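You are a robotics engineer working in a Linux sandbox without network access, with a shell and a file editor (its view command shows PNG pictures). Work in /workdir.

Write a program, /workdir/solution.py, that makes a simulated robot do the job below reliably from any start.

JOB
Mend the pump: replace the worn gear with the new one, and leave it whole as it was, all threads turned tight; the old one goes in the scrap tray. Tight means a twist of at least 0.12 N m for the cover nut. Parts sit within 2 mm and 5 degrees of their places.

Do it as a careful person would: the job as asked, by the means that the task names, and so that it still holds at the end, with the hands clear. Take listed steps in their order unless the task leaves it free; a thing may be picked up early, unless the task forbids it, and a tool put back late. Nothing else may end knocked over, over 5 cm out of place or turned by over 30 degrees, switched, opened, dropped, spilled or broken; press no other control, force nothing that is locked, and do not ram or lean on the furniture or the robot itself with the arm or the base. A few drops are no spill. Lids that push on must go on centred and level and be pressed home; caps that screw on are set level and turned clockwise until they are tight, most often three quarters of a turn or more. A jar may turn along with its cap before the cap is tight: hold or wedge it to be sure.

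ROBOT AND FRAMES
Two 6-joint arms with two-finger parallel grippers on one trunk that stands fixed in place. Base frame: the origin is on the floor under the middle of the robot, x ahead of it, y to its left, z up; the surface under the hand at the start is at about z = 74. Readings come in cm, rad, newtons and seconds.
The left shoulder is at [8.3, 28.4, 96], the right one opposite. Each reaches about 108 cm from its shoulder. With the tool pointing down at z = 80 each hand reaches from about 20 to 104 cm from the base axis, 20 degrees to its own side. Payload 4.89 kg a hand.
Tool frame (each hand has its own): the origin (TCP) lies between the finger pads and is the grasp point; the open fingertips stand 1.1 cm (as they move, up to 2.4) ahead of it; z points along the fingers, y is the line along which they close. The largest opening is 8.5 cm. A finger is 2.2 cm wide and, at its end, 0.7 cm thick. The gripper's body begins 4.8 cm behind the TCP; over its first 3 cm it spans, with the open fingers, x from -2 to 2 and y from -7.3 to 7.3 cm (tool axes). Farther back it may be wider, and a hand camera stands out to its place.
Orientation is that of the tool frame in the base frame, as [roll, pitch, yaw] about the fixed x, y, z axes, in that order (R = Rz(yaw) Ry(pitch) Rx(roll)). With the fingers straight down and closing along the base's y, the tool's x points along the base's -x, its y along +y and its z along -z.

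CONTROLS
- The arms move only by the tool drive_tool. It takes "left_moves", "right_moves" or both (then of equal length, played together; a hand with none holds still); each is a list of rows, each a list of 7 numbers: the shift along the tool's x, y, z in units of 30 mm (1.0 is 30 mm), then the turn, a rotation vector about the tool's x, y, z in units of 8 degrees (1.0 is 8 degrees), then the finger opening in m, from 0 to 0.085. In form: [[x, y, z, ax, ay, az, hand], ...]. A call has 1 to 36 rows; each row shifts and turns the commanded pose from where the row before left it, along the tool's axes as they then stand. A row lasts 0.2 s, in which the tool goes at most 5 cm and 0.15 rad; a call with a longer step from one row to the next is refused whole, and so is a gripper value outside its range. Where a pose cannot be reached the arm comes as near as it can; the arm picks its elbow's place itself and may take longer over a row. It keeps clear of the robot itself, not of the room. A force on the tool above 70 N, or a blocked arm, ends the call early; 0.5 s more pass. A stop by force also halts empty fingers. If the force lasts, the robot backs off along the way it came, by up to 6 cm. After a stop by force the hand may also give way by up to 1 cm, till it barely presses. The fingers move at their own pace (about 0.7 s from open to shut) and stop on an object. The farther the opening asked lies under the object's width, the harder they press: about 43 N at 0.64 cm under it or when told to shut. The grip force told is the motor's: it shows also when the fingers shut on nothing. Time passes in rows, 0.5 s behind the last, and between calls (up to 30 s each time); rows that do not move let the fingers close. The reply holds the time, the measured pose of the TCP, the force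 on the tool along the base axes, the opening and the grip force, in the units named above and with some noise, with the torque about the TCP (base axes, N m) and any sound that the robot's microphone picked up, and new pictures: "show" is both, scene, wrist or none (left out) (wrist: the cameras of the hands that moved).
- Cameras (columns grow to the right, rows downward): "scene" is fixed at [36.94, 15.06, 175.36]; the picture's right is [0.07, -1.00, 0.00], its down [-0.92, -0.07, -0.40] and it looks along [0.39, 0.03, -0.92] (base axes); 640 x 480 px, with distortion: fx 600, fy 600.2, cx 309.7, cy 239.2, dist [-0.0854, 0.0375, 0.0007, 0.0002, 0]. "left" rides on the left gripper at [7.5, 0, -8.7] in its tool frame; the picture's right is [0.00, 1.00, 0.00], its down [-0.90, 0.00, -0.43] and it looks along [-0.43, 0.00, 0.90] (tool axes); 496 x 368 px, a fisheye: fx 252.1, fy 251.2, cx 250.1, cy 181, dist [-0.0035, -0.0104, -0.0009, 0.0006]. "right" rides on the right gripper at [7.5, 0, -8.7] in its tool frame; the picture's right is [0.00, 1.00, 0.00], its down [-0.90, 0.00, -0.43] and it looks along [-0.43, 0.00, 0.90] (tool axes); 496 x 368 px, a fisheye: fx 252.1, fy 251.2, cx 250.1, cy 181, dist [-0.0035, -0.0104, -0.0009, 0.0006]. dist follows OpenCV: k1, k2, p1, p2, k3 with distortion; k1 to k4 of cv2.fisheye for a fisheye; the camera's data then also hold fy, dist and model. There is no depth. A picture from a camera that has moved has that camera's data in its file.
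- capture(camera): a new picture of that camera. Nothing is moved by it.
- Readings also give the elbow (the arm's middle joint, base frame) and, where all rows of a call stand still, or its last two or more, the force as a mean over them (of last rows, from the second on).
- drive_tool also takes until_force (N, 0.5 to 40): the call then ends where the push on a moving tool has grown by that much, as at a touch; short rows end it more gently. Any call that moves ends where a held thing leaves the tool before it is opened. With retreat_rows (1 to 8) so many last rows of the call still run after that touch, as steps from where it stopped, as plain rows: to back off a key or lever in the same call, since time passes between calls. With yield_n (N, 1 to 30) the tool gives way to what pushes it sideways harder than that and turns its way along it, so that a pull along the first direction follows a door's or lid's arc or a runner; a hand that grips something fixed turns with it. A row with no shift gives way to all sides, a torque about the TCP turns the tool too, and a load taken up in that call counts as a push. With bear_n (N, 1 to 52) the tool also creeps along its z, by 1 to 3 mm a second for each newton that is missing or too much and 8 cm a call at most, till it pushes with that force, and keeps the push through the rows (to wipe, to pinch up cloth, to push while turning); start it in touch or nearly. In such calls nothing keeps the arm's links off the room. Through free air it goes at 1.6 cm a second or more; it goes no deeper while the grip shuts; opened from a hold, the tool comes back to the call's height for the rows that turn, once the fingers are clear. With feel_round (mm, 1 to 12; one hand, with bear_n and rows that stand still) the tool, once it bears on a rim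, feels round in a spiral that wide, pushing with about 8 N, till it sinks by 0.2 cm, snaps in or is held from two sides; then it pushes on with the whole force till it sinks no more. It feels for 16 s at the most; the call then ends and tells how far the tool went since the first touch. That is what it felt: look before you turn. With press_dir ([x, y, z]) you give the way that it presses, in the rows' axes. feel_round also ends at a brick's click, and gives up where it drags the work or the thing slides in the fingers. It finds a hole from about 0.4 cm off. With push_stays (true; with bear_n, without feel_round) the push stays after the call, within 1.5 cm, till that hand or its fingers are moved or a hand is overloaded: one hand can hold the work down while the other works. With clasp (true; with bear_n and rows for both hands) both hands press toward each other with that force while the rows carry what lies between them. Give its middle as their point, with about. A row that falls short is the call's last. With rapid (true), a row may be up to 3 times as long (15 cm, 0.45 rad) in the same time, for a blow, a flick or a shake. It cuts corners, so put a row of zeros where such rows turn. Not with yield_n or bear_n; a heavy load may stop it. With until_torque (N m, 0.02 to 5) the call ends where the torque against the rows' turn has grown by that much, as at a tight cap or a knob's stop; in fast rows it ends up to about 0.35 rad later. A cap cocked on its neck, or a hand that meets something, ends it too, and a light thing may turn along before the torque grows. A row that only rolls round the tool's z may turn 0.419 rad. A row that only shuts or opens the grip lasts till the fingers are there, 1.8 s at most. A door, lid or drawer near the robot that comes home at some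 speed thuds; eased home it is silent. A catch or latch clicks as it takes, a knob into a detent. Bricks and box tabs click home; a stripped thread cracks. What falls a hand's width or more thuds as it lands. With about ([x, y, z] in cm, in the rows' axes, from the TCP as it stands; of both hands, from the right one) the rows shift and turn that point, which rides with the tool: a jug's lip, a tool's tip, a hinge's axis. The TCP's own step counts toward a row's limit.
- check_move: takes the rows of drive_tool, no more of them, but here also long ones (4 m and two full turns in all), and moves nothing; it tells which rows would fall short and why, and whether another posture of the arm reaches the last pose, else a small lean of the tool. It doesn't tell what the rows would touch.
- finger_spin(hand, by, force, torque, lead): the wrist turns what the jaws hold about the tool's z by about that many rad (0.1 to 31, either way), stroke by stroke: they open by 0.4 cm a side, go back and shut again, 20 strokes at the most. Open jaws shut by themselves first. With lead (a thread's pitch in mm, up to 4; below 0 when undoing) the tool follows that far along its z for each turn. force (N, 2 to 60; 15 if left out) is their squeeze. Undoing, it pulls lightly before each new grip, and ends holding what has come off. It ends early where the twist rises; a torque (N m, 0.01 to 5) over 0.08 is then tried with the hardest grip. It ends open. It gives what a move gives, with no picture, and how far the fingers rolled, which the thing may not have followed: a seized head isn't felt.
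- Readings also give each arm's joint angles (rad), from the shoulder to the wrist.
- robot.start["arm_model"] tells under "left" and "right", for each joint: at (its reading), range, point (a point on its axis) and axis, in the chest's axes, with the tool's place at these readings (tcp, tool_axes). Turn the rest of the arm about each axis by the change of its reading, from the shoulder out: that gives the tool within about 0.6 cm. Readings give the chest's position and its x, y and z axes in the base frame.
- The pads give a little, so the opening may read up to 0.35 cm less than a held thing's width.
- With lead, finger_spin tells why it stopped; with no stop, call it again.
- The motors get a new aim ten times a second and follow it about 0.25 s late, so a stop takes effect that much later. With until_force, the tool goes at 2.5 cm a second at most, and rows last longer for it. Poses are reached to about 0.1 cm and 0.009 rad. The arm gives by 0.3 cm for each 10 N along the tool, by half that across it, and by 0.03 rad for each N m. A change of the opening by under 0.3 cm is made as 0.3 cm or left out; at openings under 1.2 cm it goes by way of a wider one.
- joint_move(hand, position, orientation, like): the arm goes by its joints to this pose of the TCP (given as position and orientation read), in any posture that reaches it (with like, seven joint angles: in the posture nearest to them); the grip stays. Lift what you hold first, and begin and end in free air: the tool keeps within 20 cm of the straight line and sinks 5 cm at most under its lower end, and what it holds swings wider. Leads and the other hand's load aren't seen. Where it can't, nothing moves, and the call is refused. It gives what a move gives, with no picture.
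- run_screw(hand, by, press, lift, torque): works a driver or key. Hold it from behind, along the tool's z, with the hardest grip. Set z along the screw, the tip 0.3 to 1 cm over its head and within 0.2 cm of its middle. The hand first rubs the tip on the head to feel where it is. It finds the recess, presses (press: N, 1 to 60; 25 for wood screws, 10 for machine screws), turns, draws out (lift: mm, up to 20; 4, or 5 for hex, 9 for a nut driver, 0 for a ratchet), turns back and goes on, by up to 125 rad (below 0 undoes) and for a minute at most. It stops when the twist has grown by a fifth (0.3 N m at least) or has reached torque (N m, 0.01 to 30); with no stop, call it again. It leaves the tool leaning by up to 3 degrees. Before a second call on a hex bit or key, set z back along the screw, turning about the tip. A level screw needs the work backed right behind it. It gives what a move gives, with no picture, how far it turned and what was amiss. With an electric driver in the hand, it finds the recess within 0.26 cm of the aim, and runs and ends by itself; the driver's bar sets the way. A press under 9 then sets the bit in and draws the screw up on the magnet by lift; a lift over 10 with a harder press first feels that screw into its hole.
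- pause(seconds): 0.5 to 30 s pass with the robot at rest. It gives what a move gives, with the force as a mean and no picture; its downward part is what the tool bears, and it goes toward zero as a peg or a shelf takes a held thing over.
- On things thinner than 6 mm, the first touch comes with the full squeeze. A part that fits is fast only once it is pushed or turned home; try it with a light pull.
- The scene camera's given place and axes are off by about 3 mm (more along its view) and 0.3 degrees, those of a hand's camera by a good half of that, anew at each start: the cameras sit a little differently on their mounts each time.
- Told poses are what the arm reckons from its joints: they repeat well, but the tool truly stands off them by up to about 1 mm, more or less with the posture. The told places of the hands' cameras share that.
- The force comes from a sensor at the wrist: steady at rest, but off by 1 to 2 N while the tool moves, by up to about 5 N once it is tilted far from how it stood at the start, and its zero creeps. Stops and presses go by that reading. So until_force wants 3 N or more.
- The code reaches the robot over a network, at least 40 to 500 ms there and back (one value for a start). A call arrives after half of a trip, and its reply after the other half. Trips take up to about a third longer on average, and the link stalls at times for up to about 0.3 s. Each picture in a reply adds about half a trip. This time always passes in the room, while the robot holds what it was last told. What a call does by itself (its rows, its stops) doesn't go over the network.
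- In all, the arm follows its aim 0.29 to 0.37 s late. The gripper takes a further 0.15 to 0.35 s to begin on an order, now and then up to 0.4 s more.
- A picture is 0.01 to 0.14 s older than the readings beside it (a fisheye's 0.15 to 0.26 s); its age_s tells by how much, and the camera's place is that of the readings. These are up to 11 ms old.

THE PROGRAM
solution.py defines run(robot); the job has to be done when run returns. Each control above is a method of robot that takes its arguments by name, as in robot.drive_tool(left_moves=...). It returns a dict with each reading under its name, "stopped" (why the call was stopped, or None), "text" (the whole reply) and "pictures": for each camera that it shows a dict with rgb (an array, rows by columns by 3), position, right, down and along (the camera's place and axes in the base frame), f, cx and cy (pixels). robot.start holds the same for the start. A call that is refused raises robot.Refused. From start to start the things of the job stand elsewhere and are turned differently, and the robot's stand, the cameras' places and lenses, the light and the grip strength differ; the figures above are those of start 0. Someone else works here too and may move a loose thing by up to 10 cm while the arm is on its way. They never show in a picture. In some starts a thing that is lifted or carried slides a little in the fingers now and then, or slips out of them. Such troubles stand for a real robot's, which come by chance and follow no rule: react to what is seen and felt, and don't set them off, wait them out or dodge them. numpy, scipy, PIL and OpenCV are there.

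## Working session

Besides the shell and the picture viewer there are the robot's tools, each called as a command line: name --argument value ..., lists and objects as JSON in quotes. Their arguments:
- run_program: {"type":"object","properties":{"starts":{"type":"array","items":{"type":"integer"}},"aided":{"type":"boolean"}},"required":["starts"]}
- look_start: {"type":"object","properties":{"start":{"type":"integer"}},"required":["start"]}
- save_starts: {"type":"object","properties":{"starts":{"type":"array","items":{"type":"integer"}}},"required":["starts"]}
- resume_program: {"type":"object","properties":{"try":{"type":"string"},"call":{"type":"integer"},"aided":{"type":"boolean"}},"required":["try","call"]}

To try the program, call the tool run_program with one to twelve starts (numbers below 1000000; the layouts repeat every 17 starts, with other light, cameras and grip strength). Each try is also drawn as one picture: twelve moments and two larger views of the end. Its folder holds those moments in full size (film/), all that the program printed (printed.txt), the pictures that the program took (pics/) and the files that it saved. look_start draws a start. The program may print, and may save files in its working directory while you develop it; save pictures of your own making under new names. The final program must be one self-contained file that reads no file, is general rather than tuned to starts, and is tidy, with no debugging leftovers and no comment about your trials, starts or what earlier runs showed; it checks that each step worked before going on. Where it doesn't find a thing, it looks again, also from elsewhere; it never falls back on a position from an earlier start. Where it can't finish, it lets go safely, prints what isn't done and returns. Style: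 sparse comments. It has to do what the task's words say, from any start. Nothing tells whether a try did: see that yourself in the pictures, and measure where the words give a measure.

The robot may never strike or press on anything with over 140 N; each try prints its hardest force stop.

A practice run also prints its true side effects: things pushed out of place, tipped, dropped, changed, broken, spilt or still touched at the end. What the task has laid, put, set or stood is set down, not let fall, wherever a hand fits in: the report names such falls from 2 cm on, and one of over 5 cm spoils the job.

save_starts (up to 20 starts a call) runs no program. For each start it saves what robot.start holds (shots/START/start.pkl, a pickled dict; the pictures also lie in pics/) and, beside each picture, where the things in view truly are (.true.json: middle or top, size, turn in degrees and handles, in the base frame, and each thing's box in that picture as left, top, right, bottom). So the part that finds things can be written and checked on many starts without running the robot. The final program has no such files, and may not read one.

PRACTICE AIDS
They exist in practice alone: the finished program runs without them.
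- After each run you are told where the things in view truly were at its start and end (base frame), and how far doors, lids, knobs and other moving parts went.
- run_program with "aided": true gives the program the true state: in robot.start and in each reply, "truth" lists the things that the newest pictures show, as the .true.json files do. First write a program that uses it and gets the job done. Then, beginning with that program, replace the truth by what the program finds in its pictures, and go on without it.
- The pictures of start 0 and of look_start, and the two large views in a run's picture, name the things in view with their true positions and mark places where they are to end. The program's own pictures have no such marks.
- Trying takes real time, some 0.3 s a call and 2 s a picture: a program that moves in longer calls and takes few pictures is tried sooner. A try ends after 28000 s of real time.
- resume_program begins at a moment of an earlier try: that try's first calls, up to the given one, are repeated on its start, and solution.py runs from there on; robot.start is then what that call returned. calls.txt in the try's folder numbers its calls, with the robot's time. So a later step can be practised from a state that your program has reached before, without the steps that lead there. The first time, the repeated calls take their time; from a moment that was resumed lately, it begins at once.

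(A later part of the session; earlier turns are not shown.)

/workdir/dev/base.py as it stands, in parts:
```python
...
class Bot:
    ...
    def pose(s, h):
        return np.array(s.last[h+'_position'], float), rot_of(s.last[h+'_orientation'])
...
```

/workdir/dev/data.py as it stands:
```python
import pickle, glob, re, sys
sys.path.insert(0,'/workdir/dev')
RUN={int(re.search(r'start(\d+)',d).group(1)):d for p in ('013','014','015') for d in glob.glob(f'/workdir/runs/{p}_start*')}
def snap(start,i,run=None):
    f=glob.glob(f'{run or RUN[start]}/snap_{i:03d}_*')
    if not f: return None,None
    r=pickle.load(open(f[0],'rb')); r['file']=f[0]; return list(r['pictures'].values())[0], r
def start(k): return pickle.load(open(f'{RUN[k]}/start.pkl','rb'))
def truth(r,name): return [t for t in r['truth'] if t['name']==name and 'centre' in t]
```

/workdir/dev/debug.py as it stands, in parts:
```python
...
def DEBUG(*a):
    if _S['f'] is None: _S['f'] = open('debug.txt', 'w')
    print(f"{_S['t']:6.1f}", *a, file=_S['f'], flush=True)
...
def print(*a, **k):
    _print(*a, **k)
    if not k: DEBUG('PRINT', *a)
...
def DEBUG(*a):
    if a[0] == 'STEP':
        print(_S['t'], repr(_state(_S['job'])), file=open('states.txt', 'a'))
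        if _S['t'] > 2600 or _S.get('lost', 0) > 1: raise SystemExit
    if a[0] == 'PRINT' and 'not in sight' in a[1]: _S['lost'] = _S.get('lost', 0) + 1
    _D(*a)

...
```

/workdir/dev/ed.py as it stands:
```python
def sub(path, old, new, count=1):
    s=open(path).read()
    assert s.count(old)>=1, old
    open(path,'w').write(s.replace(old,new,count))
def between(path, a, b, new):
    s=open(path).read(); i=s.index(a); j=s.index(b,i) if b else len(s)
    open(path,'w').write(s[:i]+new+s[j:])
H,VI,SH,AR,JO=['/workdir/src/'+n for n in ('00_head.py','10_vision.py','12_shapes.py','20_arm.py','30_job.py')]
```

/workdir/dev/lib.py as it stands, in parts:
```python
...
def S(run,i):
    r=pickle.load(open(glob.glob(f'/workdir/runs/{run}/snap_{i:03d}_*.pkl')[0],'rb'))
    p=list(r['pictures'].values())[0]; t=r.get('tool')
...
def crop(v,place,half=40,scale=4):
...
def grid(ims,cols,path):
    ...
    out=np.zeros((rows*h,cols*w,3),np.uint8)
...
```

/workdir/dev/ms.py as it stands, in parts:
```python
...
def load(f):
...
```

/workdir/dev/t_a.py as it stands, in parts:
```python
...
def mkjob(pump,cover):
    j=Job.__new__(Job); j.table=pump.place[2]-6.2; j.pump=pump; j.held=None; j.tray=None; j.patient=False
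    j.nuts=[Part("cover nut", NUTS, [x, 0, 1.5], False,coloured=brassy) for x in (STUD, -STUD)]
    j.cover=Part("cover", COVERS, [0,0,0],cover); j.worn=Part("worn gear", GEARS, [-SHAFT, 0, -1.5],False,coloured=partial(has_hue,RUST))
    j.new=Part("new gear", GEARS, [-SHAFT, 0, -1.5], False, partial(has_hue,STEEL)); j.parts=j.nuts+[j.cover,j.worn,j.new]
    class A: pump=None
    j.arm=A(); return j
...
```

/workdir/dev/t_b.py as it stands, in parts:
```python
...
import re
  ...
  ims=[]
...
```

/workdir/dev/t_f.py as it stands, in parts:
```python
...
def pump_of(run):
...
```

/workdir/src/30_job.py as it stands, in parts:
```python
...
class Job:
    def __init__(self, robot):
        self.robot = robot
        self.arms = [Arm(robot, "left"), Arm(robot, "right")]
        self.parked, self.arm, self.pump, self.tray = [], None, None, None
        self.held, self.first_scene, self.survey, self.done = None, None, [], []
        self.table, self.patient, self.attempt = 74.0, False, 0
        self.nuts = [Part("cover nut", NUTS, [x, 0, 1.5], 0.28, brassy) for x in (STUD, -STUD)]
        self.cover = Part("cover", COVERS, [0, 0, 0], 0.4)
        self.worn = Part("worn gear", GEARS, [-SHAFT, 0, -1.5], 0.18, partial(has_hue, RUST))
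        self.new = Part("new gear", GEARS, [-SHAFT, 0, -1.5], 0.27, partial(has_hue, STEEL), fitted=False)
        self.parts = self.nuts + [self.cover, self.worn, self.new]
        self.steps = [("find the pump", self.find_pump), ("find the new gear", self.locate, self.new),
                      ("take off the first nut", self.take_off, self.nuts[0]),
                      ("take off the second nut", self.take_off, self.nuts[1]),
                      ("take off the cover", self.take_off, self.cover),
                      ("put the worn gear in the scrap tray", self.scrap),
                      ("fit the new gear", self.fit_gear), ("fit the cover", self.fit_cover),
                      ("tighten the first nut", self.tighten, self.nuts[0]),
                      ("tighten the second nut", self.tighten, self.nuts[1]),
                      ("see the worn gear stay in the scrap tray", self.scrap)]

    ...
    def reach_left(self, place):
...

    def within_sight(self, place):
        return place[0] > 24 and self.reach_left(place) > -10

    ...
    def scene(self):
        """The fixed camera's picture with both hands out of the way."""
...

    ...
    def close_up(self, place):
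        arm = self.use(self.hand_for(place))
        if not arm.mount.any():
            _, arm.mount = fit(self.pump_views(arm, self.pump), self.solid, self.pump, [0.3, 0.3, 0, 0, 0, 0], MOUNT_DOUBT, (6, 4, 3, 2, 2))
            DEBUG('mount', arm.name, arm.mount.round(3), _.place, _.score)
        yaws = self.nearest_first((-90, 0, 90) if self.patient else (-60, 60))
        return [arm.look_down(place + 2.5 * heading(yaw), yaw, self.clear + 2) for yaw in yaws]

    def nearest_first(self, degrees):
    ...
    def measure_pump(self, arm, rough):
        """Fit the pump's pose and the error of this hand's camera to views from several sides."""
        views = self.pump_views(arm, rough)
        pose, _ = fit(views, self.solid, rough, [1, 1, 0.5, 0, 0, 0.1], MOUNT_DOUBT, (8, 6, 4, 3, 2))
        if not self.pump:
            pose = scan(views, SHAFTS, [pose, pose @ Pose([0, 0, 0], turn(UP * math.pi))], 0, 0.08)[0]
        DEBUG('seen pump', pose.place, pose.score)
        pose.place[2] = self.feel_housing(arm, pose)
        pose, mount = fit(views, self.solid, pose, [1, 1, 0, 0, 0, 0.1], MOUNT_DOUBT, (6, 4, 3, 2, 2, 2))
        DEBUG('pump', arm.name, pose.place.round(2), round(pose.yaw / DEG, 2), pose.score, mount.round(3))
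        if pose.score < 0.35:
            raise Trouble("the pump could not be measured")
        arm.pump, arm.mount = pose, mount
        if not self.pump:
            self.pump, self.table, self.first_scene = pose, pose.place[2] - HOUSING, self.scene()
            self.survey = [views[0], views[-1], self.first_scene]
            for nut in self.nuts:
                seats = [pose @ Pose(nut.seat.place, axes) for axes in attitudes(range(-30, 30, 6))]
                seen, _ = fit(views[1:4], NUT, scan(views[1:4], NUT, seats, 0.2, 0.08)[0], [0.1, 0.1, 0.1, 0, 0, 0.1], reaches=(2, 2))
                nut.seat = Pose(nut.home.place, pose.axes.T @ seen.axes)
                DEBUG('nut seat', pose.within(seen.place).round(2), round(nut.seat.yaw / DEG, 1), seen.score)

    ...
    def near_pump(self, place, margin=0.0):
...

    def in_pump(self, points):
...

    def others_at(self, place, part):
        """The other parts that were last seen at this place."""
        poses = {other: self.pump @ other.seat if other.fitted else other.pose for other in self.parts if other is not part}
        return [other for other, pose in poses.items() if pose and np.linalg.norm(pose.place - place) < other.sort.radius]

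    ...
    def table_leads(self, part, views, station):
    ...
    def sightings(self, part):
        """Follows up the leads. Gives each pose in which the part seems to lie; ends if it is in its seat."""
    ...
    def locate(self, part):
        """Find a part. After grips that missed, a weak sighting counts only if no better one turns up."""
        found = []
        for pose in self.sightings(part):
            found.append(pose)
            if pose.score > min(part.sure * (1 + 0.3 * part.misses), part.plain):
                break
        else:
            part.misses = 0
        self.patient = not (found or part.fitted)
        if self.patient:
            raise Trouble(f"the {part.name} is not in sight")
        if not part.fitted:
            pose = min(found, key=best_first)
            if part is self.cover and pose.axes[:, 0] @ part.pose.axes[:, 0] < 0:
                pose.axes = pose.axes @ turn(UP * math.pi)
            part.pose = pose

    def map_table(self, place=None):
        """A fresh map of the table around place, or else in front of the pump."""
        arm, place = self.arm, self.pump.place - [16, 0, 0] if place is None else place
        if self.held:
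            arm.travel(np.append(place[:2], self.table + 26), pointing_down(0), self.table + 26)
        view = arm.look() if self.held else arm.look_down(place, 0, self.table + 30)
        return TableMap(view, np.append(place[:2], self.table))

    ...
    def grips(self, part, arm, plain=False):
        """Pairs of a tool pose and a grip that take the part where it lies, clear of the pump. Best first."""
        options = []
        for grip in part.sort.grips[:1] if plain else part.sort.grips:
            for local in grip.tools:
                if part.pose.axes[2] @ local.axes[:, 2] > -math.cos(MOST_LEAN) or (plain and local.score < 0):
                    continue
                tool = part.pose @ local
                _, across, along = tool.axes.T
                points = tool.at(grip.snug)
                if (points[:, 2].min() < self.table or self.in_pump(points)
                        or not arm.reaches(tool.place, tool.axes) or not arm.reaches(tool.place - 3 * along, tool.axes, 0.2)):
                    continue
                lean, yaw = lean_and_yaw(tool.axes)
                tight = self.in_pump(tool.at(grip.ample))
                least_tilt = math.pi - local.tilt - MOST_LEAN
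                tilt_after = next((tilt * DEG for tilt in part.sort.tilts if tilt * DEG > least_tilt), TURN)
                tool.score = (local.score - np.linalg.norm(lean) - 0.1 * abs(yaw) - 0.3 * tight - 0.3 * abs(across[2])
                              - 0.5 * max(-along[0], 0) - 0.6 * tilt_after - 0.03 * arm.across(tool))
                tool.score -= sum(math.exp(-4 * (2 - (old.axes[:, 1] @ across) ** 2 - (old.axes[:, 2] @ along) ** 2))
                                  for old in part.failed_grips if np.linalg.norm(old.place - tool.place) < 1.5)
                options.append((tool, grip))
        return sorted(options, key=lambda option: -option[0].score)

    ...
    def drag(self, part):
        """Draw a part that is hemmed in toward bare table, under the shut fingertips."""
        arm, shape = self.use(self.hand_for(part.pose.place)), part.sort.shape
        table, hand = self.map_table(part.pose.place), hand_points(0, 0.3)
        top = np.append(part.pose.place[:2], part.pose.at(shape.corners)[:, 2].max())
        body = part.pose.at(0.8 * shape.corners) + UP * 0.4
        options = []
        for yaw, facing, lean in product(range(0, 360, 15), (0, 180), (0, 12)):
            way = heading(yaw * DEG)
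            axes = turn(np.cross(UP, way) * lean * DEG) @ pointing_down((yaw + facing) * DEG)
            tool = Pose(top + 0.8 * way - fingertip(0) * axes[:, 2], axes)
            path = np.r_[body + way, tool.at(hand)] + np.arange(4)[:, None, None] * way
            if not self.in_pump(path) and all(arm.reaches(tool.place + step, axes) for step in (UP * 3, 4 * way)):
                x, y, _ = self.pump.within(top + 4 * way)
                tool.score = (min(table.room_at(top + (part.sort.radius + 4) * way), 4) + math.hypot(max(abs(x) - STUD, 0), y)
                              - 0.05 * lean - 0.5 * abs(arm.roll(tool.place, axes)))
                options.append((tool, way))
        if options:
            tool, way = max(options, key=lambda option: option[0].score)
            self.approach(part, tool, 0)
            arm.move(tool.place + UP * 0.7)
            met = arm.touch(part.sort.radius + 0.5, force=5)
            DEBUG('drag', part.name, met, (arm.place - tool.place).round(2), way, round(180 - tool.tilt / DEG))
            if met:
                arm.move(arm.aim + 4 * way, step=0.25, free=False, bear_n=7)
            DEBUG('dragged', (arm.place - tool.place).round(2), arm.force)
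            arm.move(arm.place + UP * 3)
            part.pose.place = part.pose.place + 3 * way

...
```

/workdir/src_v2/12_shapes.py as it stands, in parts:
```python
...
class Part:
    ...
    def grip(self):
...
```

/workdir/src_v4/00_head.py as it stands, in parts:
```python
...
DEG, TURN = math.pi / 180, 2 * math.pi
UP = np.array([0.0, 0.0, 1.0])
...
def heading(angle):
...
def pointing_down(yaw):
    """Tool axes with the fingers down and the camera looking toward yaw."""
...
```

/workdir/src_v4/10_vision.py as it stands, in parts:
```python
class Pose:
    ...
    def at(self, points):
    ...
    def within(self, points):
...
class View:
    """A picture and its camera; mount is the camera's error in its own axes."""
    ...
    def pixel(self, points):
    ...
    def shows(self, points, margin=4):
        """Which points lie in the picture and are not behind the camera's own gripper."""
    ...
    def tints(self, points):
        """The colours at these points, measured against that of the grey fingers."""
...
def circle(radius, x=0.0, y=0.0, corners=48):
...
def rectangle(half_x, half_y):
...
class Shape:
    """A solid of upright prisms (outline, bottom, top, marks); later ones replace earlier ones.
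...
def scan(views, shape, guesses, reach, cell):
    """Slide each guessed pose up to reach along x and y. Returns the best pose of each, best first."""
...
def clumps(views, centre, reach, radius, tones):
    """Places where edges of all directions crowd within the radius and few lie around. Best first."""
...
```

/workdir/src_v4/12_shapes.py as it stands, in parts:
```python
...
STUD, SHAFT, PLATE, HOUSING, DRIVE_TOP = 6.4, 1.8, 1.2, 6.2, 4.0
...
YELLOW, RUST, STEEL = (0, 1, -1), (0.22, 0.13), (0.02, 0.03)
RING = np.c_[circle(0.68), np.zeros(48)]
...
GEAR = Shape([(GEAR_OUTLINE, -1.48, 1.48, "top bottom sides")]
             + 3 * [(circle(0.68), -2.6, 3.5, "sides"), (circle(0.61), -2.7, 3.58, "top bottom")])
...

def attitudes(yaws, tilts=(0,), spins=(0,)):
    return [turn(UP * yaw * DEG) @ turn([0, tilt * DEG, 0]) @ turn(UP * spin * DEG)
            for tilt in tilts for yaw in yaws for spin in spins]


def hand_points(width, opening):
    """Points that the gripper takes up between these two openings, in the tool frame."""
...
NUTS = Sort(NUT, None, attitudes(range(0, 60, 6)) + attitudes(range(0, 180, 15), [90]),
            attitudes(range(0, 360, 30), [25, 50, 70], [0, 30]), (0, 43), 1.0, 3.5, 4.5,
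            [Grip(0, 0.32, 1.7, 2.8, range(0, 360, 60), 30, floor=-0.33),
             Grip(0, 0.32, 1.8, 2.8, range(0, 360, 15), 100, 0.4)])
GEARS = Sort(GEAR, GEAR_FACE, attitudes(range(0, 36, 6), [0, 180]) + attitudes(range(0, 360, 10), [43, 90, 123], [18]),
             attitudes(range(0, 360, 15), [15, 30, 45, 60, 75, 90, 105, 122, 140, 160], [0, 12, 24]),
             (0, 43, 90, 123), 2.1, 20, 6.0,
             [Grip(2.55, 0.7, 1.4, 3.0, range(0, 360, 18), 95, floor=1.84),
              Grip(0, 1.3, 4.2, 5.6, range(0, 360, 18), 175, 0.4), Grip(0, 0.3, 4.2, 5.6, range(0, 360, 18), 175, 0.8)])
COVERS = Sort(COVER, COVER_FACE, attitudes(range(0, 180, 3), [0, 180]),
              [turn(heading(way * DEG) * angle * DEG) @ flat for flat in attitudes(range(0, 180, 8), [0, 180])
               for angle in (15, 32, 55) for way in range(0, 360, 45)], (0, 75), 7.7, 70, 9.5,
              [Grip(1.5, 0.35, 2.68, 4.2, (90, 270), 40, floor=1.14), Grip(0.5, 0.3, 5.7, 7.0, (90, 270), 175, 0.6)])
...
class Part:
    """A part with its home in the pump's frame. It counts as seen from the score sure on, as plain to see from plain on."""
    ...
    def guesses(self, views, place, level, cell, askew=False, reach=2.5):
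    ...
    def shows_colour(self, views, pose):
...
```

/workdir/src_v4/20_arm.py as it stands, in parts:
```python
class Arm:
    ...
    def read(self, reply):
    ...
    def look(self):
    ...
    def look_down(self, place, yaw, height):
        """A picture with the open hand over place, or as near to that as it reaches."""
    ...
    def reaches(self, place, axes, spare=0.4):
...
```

```bash
cd /workdir && cat dev/lib.py | head -60; python3 - <<'EOF'
exec(open('/workdir/dev/ed.py').read())
between('/workdir/dev/t_a.py','    j.nuts=[','    class A','''    j.nuts=[Part("cover nut", NUTS, [x, 0, 1.5], 0.28, brassy, False) for x in (STUD, -STUD)]
    j.cover=Part("cover", COVERS, [0,0,0],0.4,fitted=cover); j.worn=Part("worn gear", GEARS, [-SHAFT, 0, -1.5],0.18,partial(has_hue,RUST),False)
    j.new=Part("new gear", GEARS, [-SHAFT, 0, -1.5], 0.27, partial(has_hue,STEEL),False); j.parts=j.nuts+[j.cover,j.worn,j.new]
    j.reach_left=lambda p: 5 if p[0]<100 else -20
''')
EOF
cat > dev/t_p.py <<'EOF'
exec(open('/workdir/dev/t_f.py').read().split("if __name__=='__main__':\n  ims")[0])
def scene_of(run,k=0):
    d=pickle.load(open(sorted(glob.glob(f'/workdir/runs/{run}/scene_t*'),key=lambda f:int(f.split('_t')[-1][:-4]))[k],'rb')); v=View.__new__(View); v.__dict__.update(d); v.told=v.camera=Pose(*d['told']); return v
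if __name__=='__main__':
    run='032_start43'; p=pump_of(run); j=mkjob(p,True)
    vs=[S(run,1),S(run,5),scene_of(run)]
    rgb=lambda v: np.clip(np.exp(v.image)-25,0,255).astype(np.uint8)
    ims=[cv2.resize(rgb(v),(620,460)) for v in vs+[S(run,8)]]
    grid(ims,2,'/workdir/v/a.png')
    found=clumps(vs,np.r_[p.place[:2],j.table+2.7],34,2.1,GEAR.tones)
    print([(q.place[:2].round(1).tolist(),round(float(q.score),2)) for q in found])
    print([v.shows(np.array([43.4,0,76.7])) for v in vs],[v.pixel(np.array([43.4,0,76.7])) for v in vs])
EOF
python3 dev/t_p.py
```

```text
import sys, glob
sys.path.insert(0,'/workdir/dev')
from data import *
from mont import mont
import time
exec(''.join(open(f).read() for f in sorted(glob.glob('/workdir/src/*.py'))))
np.set_printoptions(precision=2,suppress=True,linewidth=160)
def rgb(view): return np.clip(np.exp(view.image)-25,0,255).astype(np.uint8)[...,::-1].copy()
def show(img,gain=1): return np.clip((np.exp(img)-25)*gain,0,255).astype(np.uint8)[...,::-1].copy()
def overlay(view,shape,pose,scale=3,half=None):
    pts,_=shape.edges(pose.within(view.camera.place)); px=view.pixel(pose.at(pts))
    im=cv2.resize(rgb(view),None,fx=scale,fy=scale,interpolation=cv2.INTER_CUBIC)
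    for p in (px+.5)*scale-.5: cv2.circle(im,(int(round(p[0])),int(round(p[1]))),1,(0,255,0),-1)
    if half:
        c=((view.pixel(pose.place)+.5)*scale).astype(int); h=int(half*scale)
        im=cv2.getRectSubPix(im,(2*h,2*h),(float(c[0]),float(c[1])))
    return im
def V(k,i,m=np.zeros(6),run=None):
    p,r=snap(k,i,run); t=r.get('tool')
    return View(p,m,Pose(t[0],t[1]) if t else None,t[2] if t else None)
DEBUG=lambda *a: None
def S(run,i):
    r=pickle.load(open(glob.glob(f'/workdir/runs/{run}/snap_{i:03d}_*.pkl')[0],'rb'))
    p=list(r['pictures'].values())[0]; t=r.get('tool')
    v=View(p,r.get('mount',np.zeros(6)),Pose(t[0],t[1]) if t else None,t[2] if t else None); v.truth=r.get('truth'); return v
def crop(v,place,half=40,scale=4):
    c=v.pixel(np.array(place,float)); return cv2.resize(cv2.getRectSubPix(rgb(v),(2*half,2*half),(float(c[0]),float(c[1]))),None,fx=scale,fy=scale,interpolation=cv2.INTER_CUBIC)
def grid(ims,cols,path):
    h=max(i.shape[0] for i in ims); w=max(i.shape[1] for i in ims); rows=(len(ims)+cols-1)//cols
    out=np.zeros((rows*h,cols*w,3),np.uint8)
    for k,i in enumerate(ims): out[k//cols*h:k//cols*h+i.shape[0],k%cols*w:k%cols*w+i.shape[1]]=i
    cv2.imwrite(path,out)
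import json
def SC(run,n):
    f=sorted(glob.glob(f'/workdir/runs/{run}/pics/*_scene.png'))[n]
    j=json.load(open(f[:-3]+'json')) if glob.glob(f[:-3]+'json') else json.load(open(f'/workdir/runs/{run}/pics/000_scene.json'))
    j['rgb']=cv2.imread(f)[...,::-1]; return View(j)
def PV(run,n,mount=np.zeros(6),width=8.5):
    f=glob.glob(f'/workdir/runs/{run}/pics/{n:03d}_*.png')[0]
    j=json.load(open(f[:-3]+'json')); j['rgb']=cv2.imread(f)[...,::-1]
    v=View(j,mount)
    cam=Pose([7.5,0,-8.7],np.array([[0,1,0],[-.9026,0,-.4305],[-.4305,0,.9026]]).T)
    v.tool,v.width=v.told@cam.inverse(),width
    return v
def PN(run): return [int(f.split('/')[-1][:3]) for f in sorted(glob.glob(f'/workdir/runs/{run}/pics/*.png')) if 'scene' not in f and '/000' not in f]
[([43.5, 0.4], 0.43), ([88.3, 9.6], 0.35), ([64.5, -8.1], 0.28), ([54.0, 20.5], 0.27), ([88.0, 5.4], 0.25), ([59.1, 28.2], 0.24), ([88.6, 15.0], 0.23), ([90.1, 46.0], 0.22), ([65.5, 35.5], 0.21), ([59.4, 15.0], 0.2), ([71.7, 7.7], 0.2), ([63.7, 3.2], 0.17), ([51.3, -1.3], 0.15), ([51.9, 35.2], 0.14), ([87.2, 35.0], 0.14), ([66.6, 53.7], 0.13), ([51.9, 53.7], 0.12), ([77.6, 15.3], 0.12), ([52.1, 28.5], 0.11), ([62.4, 20.3], 0.11), ([80.1, 18.0], 0.11), ([63.1, 10.3], 0.1), ([52.3, 10.3], 0.1), ([80.1, 41.5], 0.09), ([51.0, -8.3], 0.09), ([82.2, 44.5], 0.09), ([83.1, 47.8], 0.09)]
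[np.True_, np.False_, np.True_] [array([164.74, 238.53]), array([360.95,  -6.68]), array([328.14, 363.74])]
```

View /workdir/v/a.png

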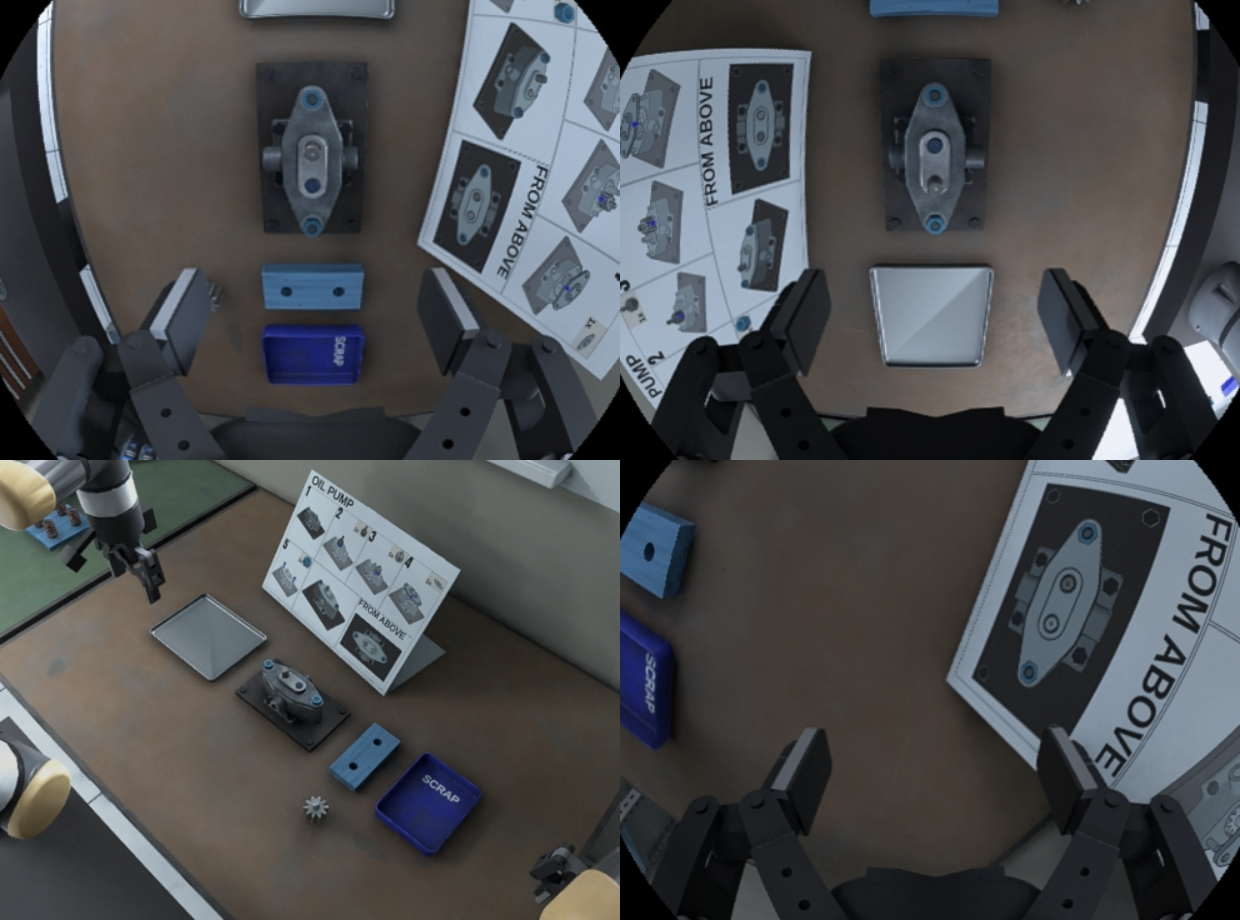

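```bash
cd /workdir && python3 - <<'EOF'
import json,glob
for k in range(17):
    seen={}
    for f in glob.glob(f'shots/{k}/**/*.true.json',recursive=True):
        d=json.load(open(f)); d=d if isinstance(d,list) else d.get('things',d)
        for t in d: seen[t['name']]=t
    c=seen['pump cover']['centre'] if 'pump cover' in seen else None
    print(k,c,[(n,t.get('centre'),t.get('size'),t.get('turn')) for n,t in seen.items() if n in('leaflet',)], [n for n in seen if n not in ('leaflet','pump cover','cover nut','new gear','worn gear','long drive gear','scrap tray','wooden gear block','steel parts tray')])
EOF
python3 - <<'EOF'
import cv2,glob,numpy as np
ims=[cv2.resize(cv2.imread(glob.glob(f'/workdir/shots/{k}/pics/*scene.png')[0]),(320,240),interpolation=cv2.INTER_AREA) for k in range(17)]
for k,i in enumerate(ims): cv2.putText(i,str(k),(4,18),0,0.6,(0,255,255),2)
ims+=[np.zeros_like(ims[0])]*3
cv2.imwrite('/workdir/v/a.png',np.vstack([np.hstack(ims[r*5:r*5+5]) for r in range(4)]))
EOF
```

```text
0 [73.5, 25.0, 81.2] [] []
1 [68.5, 30.0, 81.2] [] []
2 [73.5, -15.0, 81.2] [] []
3 [58.5, 20.0, 81.2] [] []
4 [88.5, -10.0, 81.2] [] []
5 [58.5, 20.0, 81.2] [('leaflet', [81.9, 26.7, 87.3], [42.0, 19.3, 26.5], None)] []
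6 [78.5, 0.0, 81.2] [] []
7 [78.5, -20.0, 81.2] [] []
8 [63.5, 25.0, 81.2] [] []
9 [58.5, 20.0, 81.2] [('leaflet', [85.2, 27.0, 87.3], [42.0, 19.3, 26.5], None)] []
10 [73.5, 25.0, 81.2] [] []
11 [68.5, 0.0, 81.2] [('leaflet', [99.0, 11.8, 87.3], [42.0, 19.3, 26.5], None)] []
12 [78.5, 20.0, 81.2] [] []
13 [73.5, 5.0, 81.2] [] []
14 [63.5, 25.0, 81.2] [('leaflet', [92.6, 17.5, 87.3], [42.0, 19.3, 26.5], None)] []
15 [83.5, 15.0, 81.2] [] []
16 [83.5, 0.0, 81.2] [] []
```

View /workdir/v/a.png

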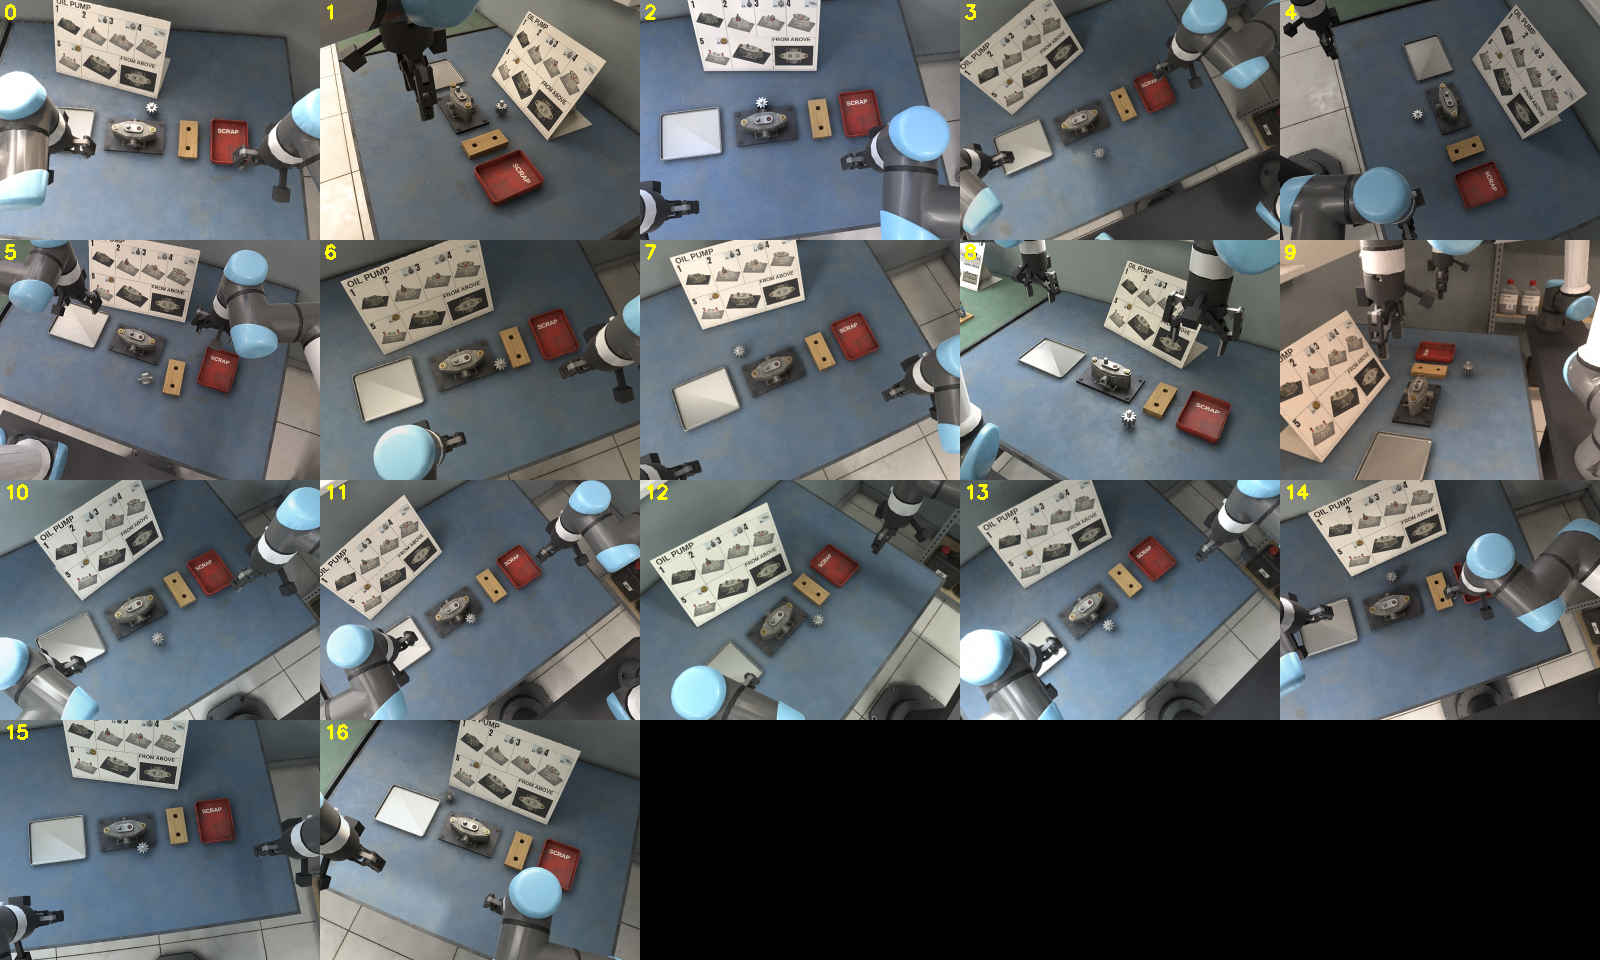

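```bash
cd /workdir && cat > dev/t_q.py <<'EOF'
exec(open('/workdir/dev/t_p.py').read().split("if __name__=='__main__':\n    run")[0])
FOOT=Shape([(rectangle(0.05,21),0,0.1,"top")],0.4)
ims=[]
for run in sorted(r.split('/')[-1] for r in glob.glob('/workdir/runs/03*')):
    p=pump_of(run); vs=[S(run,1),S(run,5),scene_of(run)]; t0=time.time()
    c=p.place+[22,0,-6.2]
    r=scan(vs,FOOT,[Pose(c,a) for a in attitudes(range(-40,41,1))],14,0.3)
    q=r[0]; print(run,(q.place-p.place).round(1),round(q.yaw/DEG),round(q.score,2),'centre',q.at([9.65,0,0]).round(1),[ (round(x.score,2),round(x.yaw/DEG)) for x in r if abs(x.yaw-q.yaw)>5*DEG][:1],round(time.time()-t0,1))
    im=rgb(vs[2]); 
    for a in vs[2].pixel(q.at([[0,y,0] for y in np.linspace(-21,21,30)]+[[9.65,y,26.5] for y in np.linspace(-21,21,30)])): cv2.circle(im,tuple(int(x) for x in a),3,(0,255,0),-1)
    ims.append(cv2.resize(im,(320,240),interpolation=cv2.INTER_AREA))
grid(ims,5,'/workdir/v/a.png')
EOF
python3 dev/t_q.py
```

```text
030_start10 [18.7 -4.8 -6.2] 12 0.84 centre [101.6  22.3  74. ] [(0.57, 17)] 0.6
030_start13 [21.4 -6.  -6.2] -7 0.8 centre [104.5  -2.2  74.1] [(0.51, -2)] 0.6
030_start5 [13.9  6.6 -6.2] 6 0.88 centre [82.1 27.6 74. ] [(0.59, 12)] 0.7
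030_start7 [24.7 -1.2 -6.2] -6 0.82 centre [112.8 -22.2  74.1] [(0.62, 0)] 0.7
031_start34 [20.2 13.2 -6.2] -13 0.63 centre [103.1  36.1  74.1] [(0.49, -8)] 0.6
031_start35 [20.5 -4.8 -6.2] -3 0.78 centre [98.6 24.6 74.1] [(0.56, 2)] 0.7
031_start36 [21.7  0.9 -6.2] -7 0.85 centre [104.8 -15.2  74.1] [(0.55, -2)] 0.8
031_start37 [22.6  6.6 -6.2] 21 0.82 centre [90.1 30.2 74. ] [(0.6, 26)] 0.7
031_start38 [21.1 -1.8 -6.2] 5 0.89 centre [119.3 -10.9  74. ] [(0.62, 11)] 0.7
031_start39 [13.9  5.4 -6.2] 6 0.88 centre [82.  26.5 74.1] [(0.61, 12)] 0.8
032_start40 [14.5  4.2 -6.2] 5 0.78 centre [102.6   5.1  74.1] [(0.55, 11)] 0.7
032_start41 [24.4 -1.5 -6.2] -6 0.87 centre [112.5 -22.6  74. ] [(0.59, -1)] 0.9
032_start42 [24.7  0.9 -6.2] -15 0.93 centre [97.5 23.5 74.1] [(0.6, -10)] 0.6
032_start43 [16.9  8.4 -6.2] -7 0.67 centre [85.  27.2 74.1] [(0.52, -2)] 0.6
032_start45 [21.4  9.6 -6.2] 10 0.69 centre [99.4 11.2 74. ] [(0.57, 15)] 0.7
032_start49 [20.2 -1.2 -6.2] -15 0.93 centre [113.1  11.5  74. ] [(0.58, -10)] 0.7
032_start50 [15.4 -5.1 -6.2] -5 0.72 centre [108.6  -5.9  74.1] [(0.51, 1)] 0.7
```

View /workdir/v/a.png

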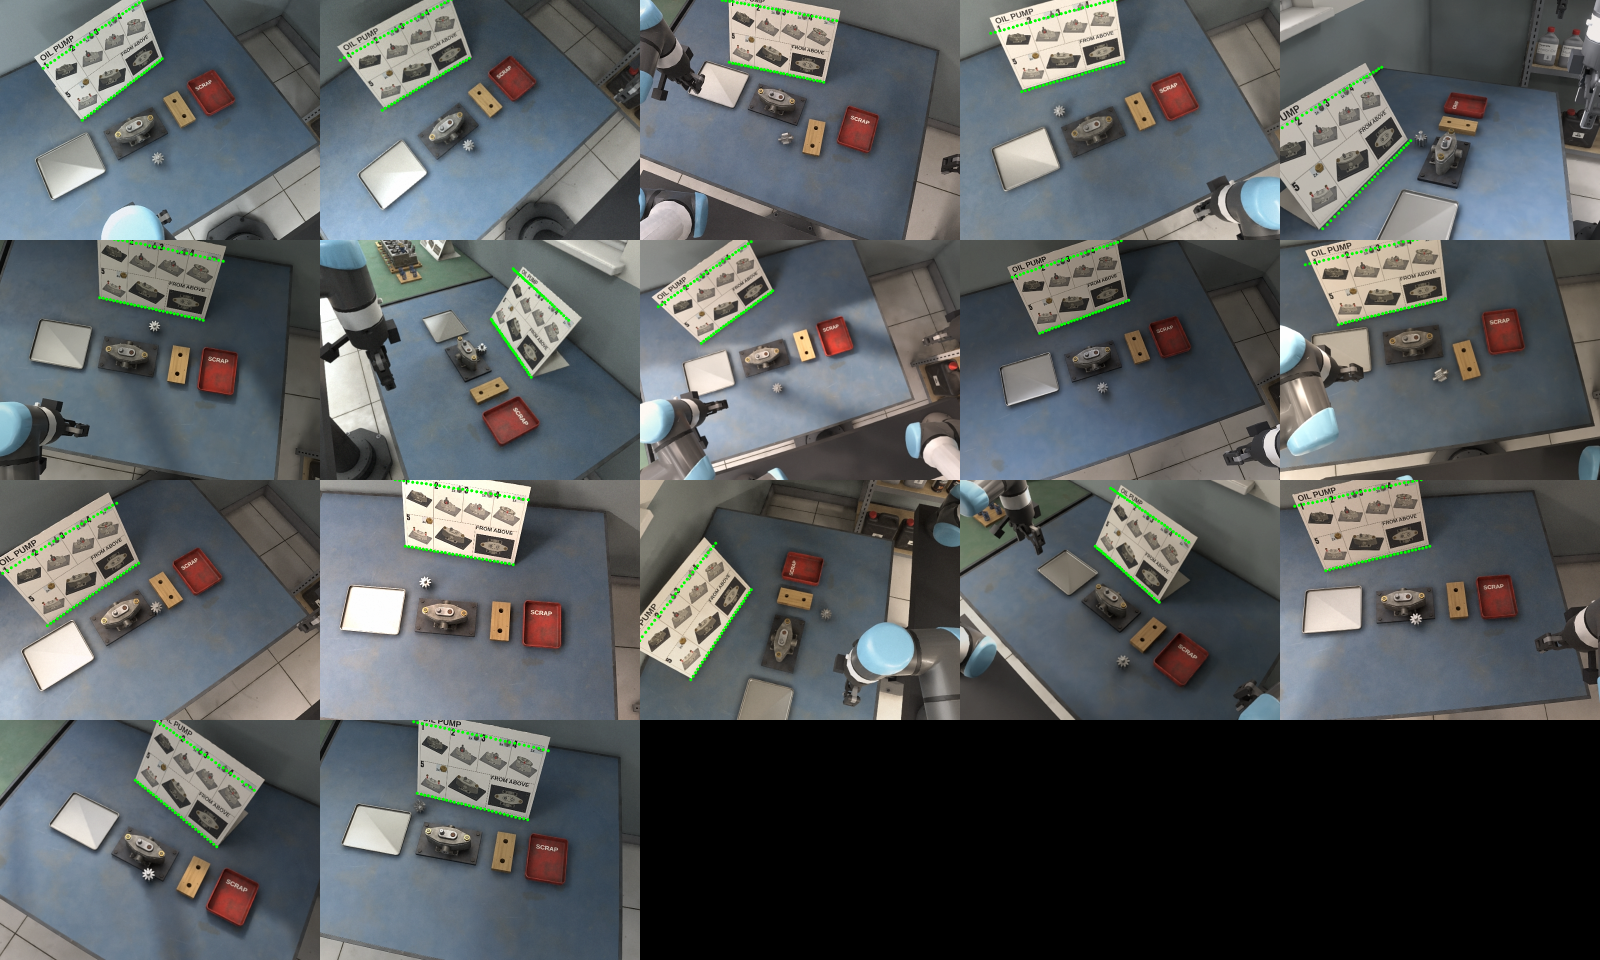

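```bash
cd /workdir && python3 - <<'EOF'
exec(open('/workdir/dev/ed.py').read())
sub(SH,'''

def attitudes(yaws''','''LEAFLET_FOOT = Shape([(rectangle(0.05, 21), 0, 0.1, "top")], 0.4)


def attitudes(yaws''')
sub(SH,"LEAFLET_FOOT = Shape","\nLEAFLET_FOOT = Shape") if False else None
sub(JO,'''        self.parked, self.arm, self.pump, self.tray = [], None, None, None
''','''        self.parked, self.arm, self.pump, self.tray, self.leaflet = [], None, None, None, None
''')
sub(JO,"return place[0] > 24 and self.reach_left(place) > -10","return place[0] > 24 and self.reach_left(place) > -10 and not self.in_leaflet(place, 0)")
sub(JO,'''        return [arm.look_down(place + 2.5 * heading(yaw), yaw, self.clear + 2) for yaw in yaws]
''','''        return [self.look_from(place + 2.5 * heading(yaw), yaw, self.clear + 2) for yaw in yaws]

    def look_from(self, place, yaw, height):
        tool = Pose(np.append(place[:2], height), pointing_down(yaw))
        while self.hits_leaflet(tool, hand_points(7, 8.5)):
            tool.place -= self.leaflet.axes[:, 0]
        return self.arm.look_down(tool.place, yaw, height)
''')
sub(JO,'''            self.survey = [views[0], views[-1], self.first_scene]
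''','''            self.survey = [views[0], views[-1], self.first_scene]
            feet = [Pose(pose.place + [22, 0, -HOUSING], axes) for axes in attitudes(range(-40, 41))]
            self.leaflet = next((foot for foot in scan(self.survey, LEAFLET_FOOT, feet, 14, 0.3) if foot.score > 0.45), None)
            DEBUG('leaflet', self.leaflet and (self.leaflet.place, self.leaflet.score))
''')
sub(JO,'''    def others_at(self''','''    def in_leaflet(self, points, margin):
        """Whether a point lies behind the face of the leaflet, which stands behind the pump and leans back."""
        if not self.leaflet:
            return False
        x, y, z = self.leaflet.within(points).T
        return np.any((x > z / 3 - margin) & (np.abs(y) < 21 + margin))

    def hits_leaflet(self, tool, hand):
        return self.in_leaflet(tool.at(hand), 0.7) or self.in_leaflet(tool.at([0, 0, -22]), 6)

    def others_at(self''')
sub(JO,'''                if (points[:, 2].min() < self.table or self.in_pump(points)
''','''                if (points[:, 2].min() < self.table or self.in_pump(points) or self.hits_leaflet(tool, grip.snug)
''')
sub(JO,'''            if not self.in_pump(path) and all(arm.reaches(tool.place + step, axes) for step in (UP * 3, 4 * way)):
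''','''            if (not self.in_pump(path) and not self.in_leaflet(path, 0) and not self.hits_leaflet(tool, hand)
                    and all(arm.reaches(tool.place + step, axes) for step in (UP * 3, 4 * way))):
''')
sub(JO,'''        view = arm.look() if self.held else arm.look_down(place, 0, self.table + 30)
''','''        view = arm.look() if self.held else self.look_from(place, 0, self.table + 30)
''')
EOF
sed -n 25,42p src/12_shapes.py; python3 - <<'EOF'
import re,glob,collections,numpy as np
st=collections.defaultdict(list)
for f in sorted(glob.glob('/workdir/runs/0[23]*/debug.txt')):
    if int(f.split('/')[-2][:3])<24: continue
    last=None; pump=None
    for l in open(f):
        m=re.match(r'\s*[\d.]+ pump (?:left|right) \[(.*?)\]',l)
        if m: pump=np.array([float(x) for x in m.group(1).split()])
        m=re.match(r'\s*([\d.]+) recognise (cover nut|cover|worn gear|new gear) \[\((?:np.float64\()?([-\d.]+)\)?, array\(\[(.*?)\]\), (\d+)',l)
        if m: last=(m.group(2),float(m.group(3)),np.array([float(x) for x in m.group(4).split(',')]))
        m=re.match(r'\s*([\d.]+) gripped (cover nut|cover|worn gear|new gear) ([\d.]+)',l)
        if m and last and last[0]==m.group(2) and pump is not None:
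            w=float(m.group(3)); ok=any(abs(w-x)<.2 for x in (1.4,1.72,2.68,4.25,5.7))
            d=np.abs(last[2]-pump); near=d[0]<8 and d[1]<12
            if ok: st[(last[0],'pump' if near else 'table')].append(last[1])
            last=None
for k,v in sorted(st.items()): print(k,len(v),sorted(v)[:10],np.median(v))
EOF
```

```text
# The shaft's edges count threefold: they tell a gear from other ribbed or square things.
GEAR = Shape([(GEAR_OUTLINE, -1.48, 1.48, "top bottom sides")]
             + 3 * [(circle(0.68), -2.6, 3.5, "sides"), (circle(0.61), -2.7, 3.58, "top bottom")])
NUT = Shape([(NUT_OUTLINE, -0.5, 0.5, "top bottom sides"), (circle(0.51), -0.5, 0.5, "top bottom hole")], 0.1,
            np.outer(YELLOW, [1, 1, 0]))
COVER_FACE = Shape([(BOSS_OUTLINE, 1, 1.95, "top")], 0.15)
COVER = Shape([(COVER_OUTLINE, 0, 1, "top bottom"), (BOSS_OUTLINE, 0, 1.95, "top")]
              + [(circle(0.75, x), 0, 1.95, "top bottom hole") for x in (-SHAFT, SHAFT)]
              + [(circle(0.57, x), 0, 1, "top bottom hole") for x in (-STUD, STUD)], 0.25)
LEAFLET_FOOT = Shape([(rectangle(0.05, 21), 0, 0.1, "top")], 0.4)


def attitudes(yaws, tilts=(0,), spins=(0,)):
    return [turn(UP * yaw * DEG) @ turn([0, tilt * DEG, 0]) @ turn(UP * spin * DEG)
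            for tilt in tilts for yaw in yaws for spin in spins]


def hand_points(width, opening):
('cover', 'pump') 1 [0.4] 0.4
('cover', 'table') 39 [0.25, 0.67, 0.72, 0.84, 0.87, 0.87, 0.88, 0.89, 0.89, 0.89] 0.9
('cover nut', 'pump') 25 [0.43, 0.46, 0.47, 0.47, 0.47, 0.5, 0.51, 0.54, 0.54, 0.55] 0.55
('cover nut', 'table') 41 [0.32, 0.32, 0.34, 0.51, 0.54, 0.55, 0.56, 0.56, 0.56, 0.57] 0.63
('new gear', 'pump') 6 [0.37, 0.4, 0.54, 0.56, 0.57, 0.57] 0.55
('new gear', 'table') 68 [0.13, 0.31, 0.36, 0.37, 0.39, 0.39, 0.4, 0.4, 0.41, 0.41] 0.5
('worn gear', 'pump') 2 [0.41, 0.46] 0.435
('worn gear', 'table') 26 [0.27, 0.27, 0.27, 0.27, 0.27, 0.27, 0.27, 0.27, 0.28, 0.29] 0.425
```

```bash
cd /workdir && python3 - <<'EOF'
exec(open('/workdir/dev/ed.py').read())
between(JO,'        """Find a part. After grips','        else:\n            part.misses = 0','''        """Find a part. Away from the pump, or after grips that missed, a weak sighting counts only if no better one turns up."""
        found = []
        for pose in self.sightings(part):
            found.append(pose)
            doubt = part.misses + (not self.near_pump(pose.place, 4))
            if pose.score > min(part.sure * (1 + 0.3 * doubt), part.plain):
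                break
''')
sub('/workdir/dev/t_a.py',"j.tray=None;","j.tray=None; j.leaflet=None;")
EOF
cat > dev/t_r.py <<'EOF'
exec(open('/workdir/dev/t_p.py').read().split("if __name__=='__main__':\n    run")[0])
G={0:(83.6,19.8),1:(80.9,22.2),2:(81,-14.7),3:(43.5,18),4:(75.7,-10.3),5:(45.4,11.6),6:(74,-11.9),7:(89.8,-11.4),8:(49.9,10.6),9:(43.4,0),11:(61.6,-3.8),15:(76.3,9.6),16:(95.2,13.8)}
for run in sorted(r.split('/')[-1] for r in glob.glob('/workdir/runs/03*')):
    k=int(run.split('start')[1])%17
    p=pump_of(run); vs=[S(run,1),S(run,5),scene_of(run)]; j=mkjob(p,True)
    for n in j.nuts: n.fitted=True
    j.leaflet=scan(vs,LEAFLET_FOOT,[Pose(p.place+[22,0,-6.2],a) for a in attitudes(range(-40,41,1))],14,0.3)[0]
    print(run,G.get(k),end=' ')
    DEBUG=lambda *a: print([(x[0].tolist(),x[1]) for x in a[1]])
    j.table_leads(j.new,vs,p.place)
EOF
python3 dev/t_r.py
```

```text
030_start10 None [([59.7, 23.1], 1.11), ([81.2, 40.4], 0.76), ([87.8, 39.8], 0.75), ([94.1, 14.4], 0.71)]
030_start13 None [([62.7, 3.1], 1.07), ([80.8, 21.0], 0.79), ([68.0, 14.0], 0.76), ([66.1, 20.0], 0.69)]
030_start5 (45.4, 11.6) [([45.7, 10.0], 0.96), ([45.7, 13.9], 0.89), ([74.4, 6.5], 0.77), ([65.5, 36.2], 0.74)]
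030_start7 (89.8, -11.4) [([90.6, -10.9], 1.09), ([86.6, -4.5], 0.8), ([71.9, -4.2], 0.77), ([73.2, -36.6], 0.33)]
031_start34 (83.6, 19.8) [([84.1, 19.2], 0.99), ([80.3, 58.8], 0.72), ([89.8, 19.5], 0.72), ([78.5, 34.7], 0.67)]
031_start35 (80.9, 22.2) [([81.0, 22.2], 1.27), ([75.7, 45.8], 0.81), ([60.8, 45.1], 0.81), ([89.3, 18.5], 0.74)]
031_start36 (81, -14.7) [([81.3, -14.6], 1.0), ([66.1, 0.7], 0.75), ([67.7, -6.2], 0.74), ([78.4, -24.8], 0.71)]
031_start37 (43.5, 18) [([43.0, 18.0], 1.08), ([42.6, 42.4], 0.9), ([65.4, 36.1], 0.79), ([84.0, 21.3], 0.75)]
031_start38 (75.7, -10.3) [([75.5, -10.1], 1.1), ([95.5, 6.1], 0.74), ([81.0, 7.7], 0.68), ([82.7, -18.8], 0.67)]
031_start39 (45.4, 11.6) [([45.4, 10.0], 0.96), ([45.3, 13.6], 0.93), ([74.5, 5.7], 0.81), ([65.5, 35.9], 0.74)]
032_start40 (74, -11.9) [([74.0, -12.4], 0.97), ([71.5, 15.5], 0.77), ([85.6, 15.8], 0.76), ([95.0, -15.5], 0.73)]
032_start41 (89.8, -11.4) [([90.2, -11.2], 1.23), ([85.6, -4.1], 0.81), ([83.4, -29.6], 0.7), ([70.8, -4.9], 0.69)]
032_start42 (49.9, 10.6) [([50.1, 10.2], 1.19), ([57.4, 40.8], 0.79), ([71.4, 40.9], 0.78), ([83.4, 7.3], 0.73)]
032_start43 (43.4, 0) [([88.0, 5.4], 0.8), ([65.5, 35.5], 0.78), ([71.7, 7.7], 0.74), ([66.6, 53.7], 0.64)]
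032_start45 (61.6, -3.8) [([61.2, -4.4], 1.07), ([75.8, 16.0], 0.84), ([93.5, -9.2], 0.78), ([61.6, 15.8], 0.76)]
032_start49 (76.3, 9.6) [([75.6, 9.2], 1.14), ([90.6, 31.3], 0.8), ([76.1, 30.3], 0.78), ([78.0, 24.2], 0.78)]
032_start50 (95.2, 13.8) [([93.9, 12.5], 0.97), ([97.5, -24.5], 0.77), ([77.8, 8.8], 0.75), ([99.2, -10.9], 0.69)]
```

```bash
cd /workdir && cat > dev/t_s.py <<'EOF'
exec(open('/workdir/dev/t_p.py').read().split("if __name__=='__main__':\n    run")[0])
run='032_start43'
p=pump_of(run); vs=[S(run,1),S(run,5),scene_of(run)]; j=mkjob(p,True)
for place in ([43.5,0.4,76.7],[65.5,35.5,76.7],[88,5.4,76.7]):
    g=j.new.guesses(vs,np.array(place),j.table,0.14)[0]
    print(g.place,g.tilt/DEG,g.score,j.new.shows_colour(vs,g),[v.shows(g.at(GEAR.corners)).mean() for v in vs],[scan([v],GEAR,[g],0.5,0.14)[0].score for v in vs])
    print(np.median(np.diff(vs[0].tints(g.at(RING))),axis=0))
grid([crop(v,[43.4,0,76.7],40,5) for v in vs],3,'/workdir/v/a.png')
EOF
python3 dev/t_s.py
```

```text
[42.8   0.12 76.76] 0.0 0.12812896072864532 False [np.float64(0.3736413043478261), np.float64(0.036684782608695655), np.float64(1.0)] [0.06178387999534607, 0.017933877184987068, 0.3500126302242279]
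[-0.03 -0.04]
[63.96 35.64 76.6 ] 123.0 0.16442660987377167 True [np.float64(0.8369565217391305), np.float64(1.0), np.float64(1.0)] [0.14236955344676971, 0.18630525469779968, 0.2274339646100998]
[ 0.04 -0.  ]
[87.16  3.16 76.56] 42.99999999999999 0.14907370507717133 True [np.float64(0.9904891304347826), np.float64(1.0), np.float64(1.0)] [0.1676207184791565, 0.16431236267089844, 0.10709153115749359]
[-0.   -0.03]
```

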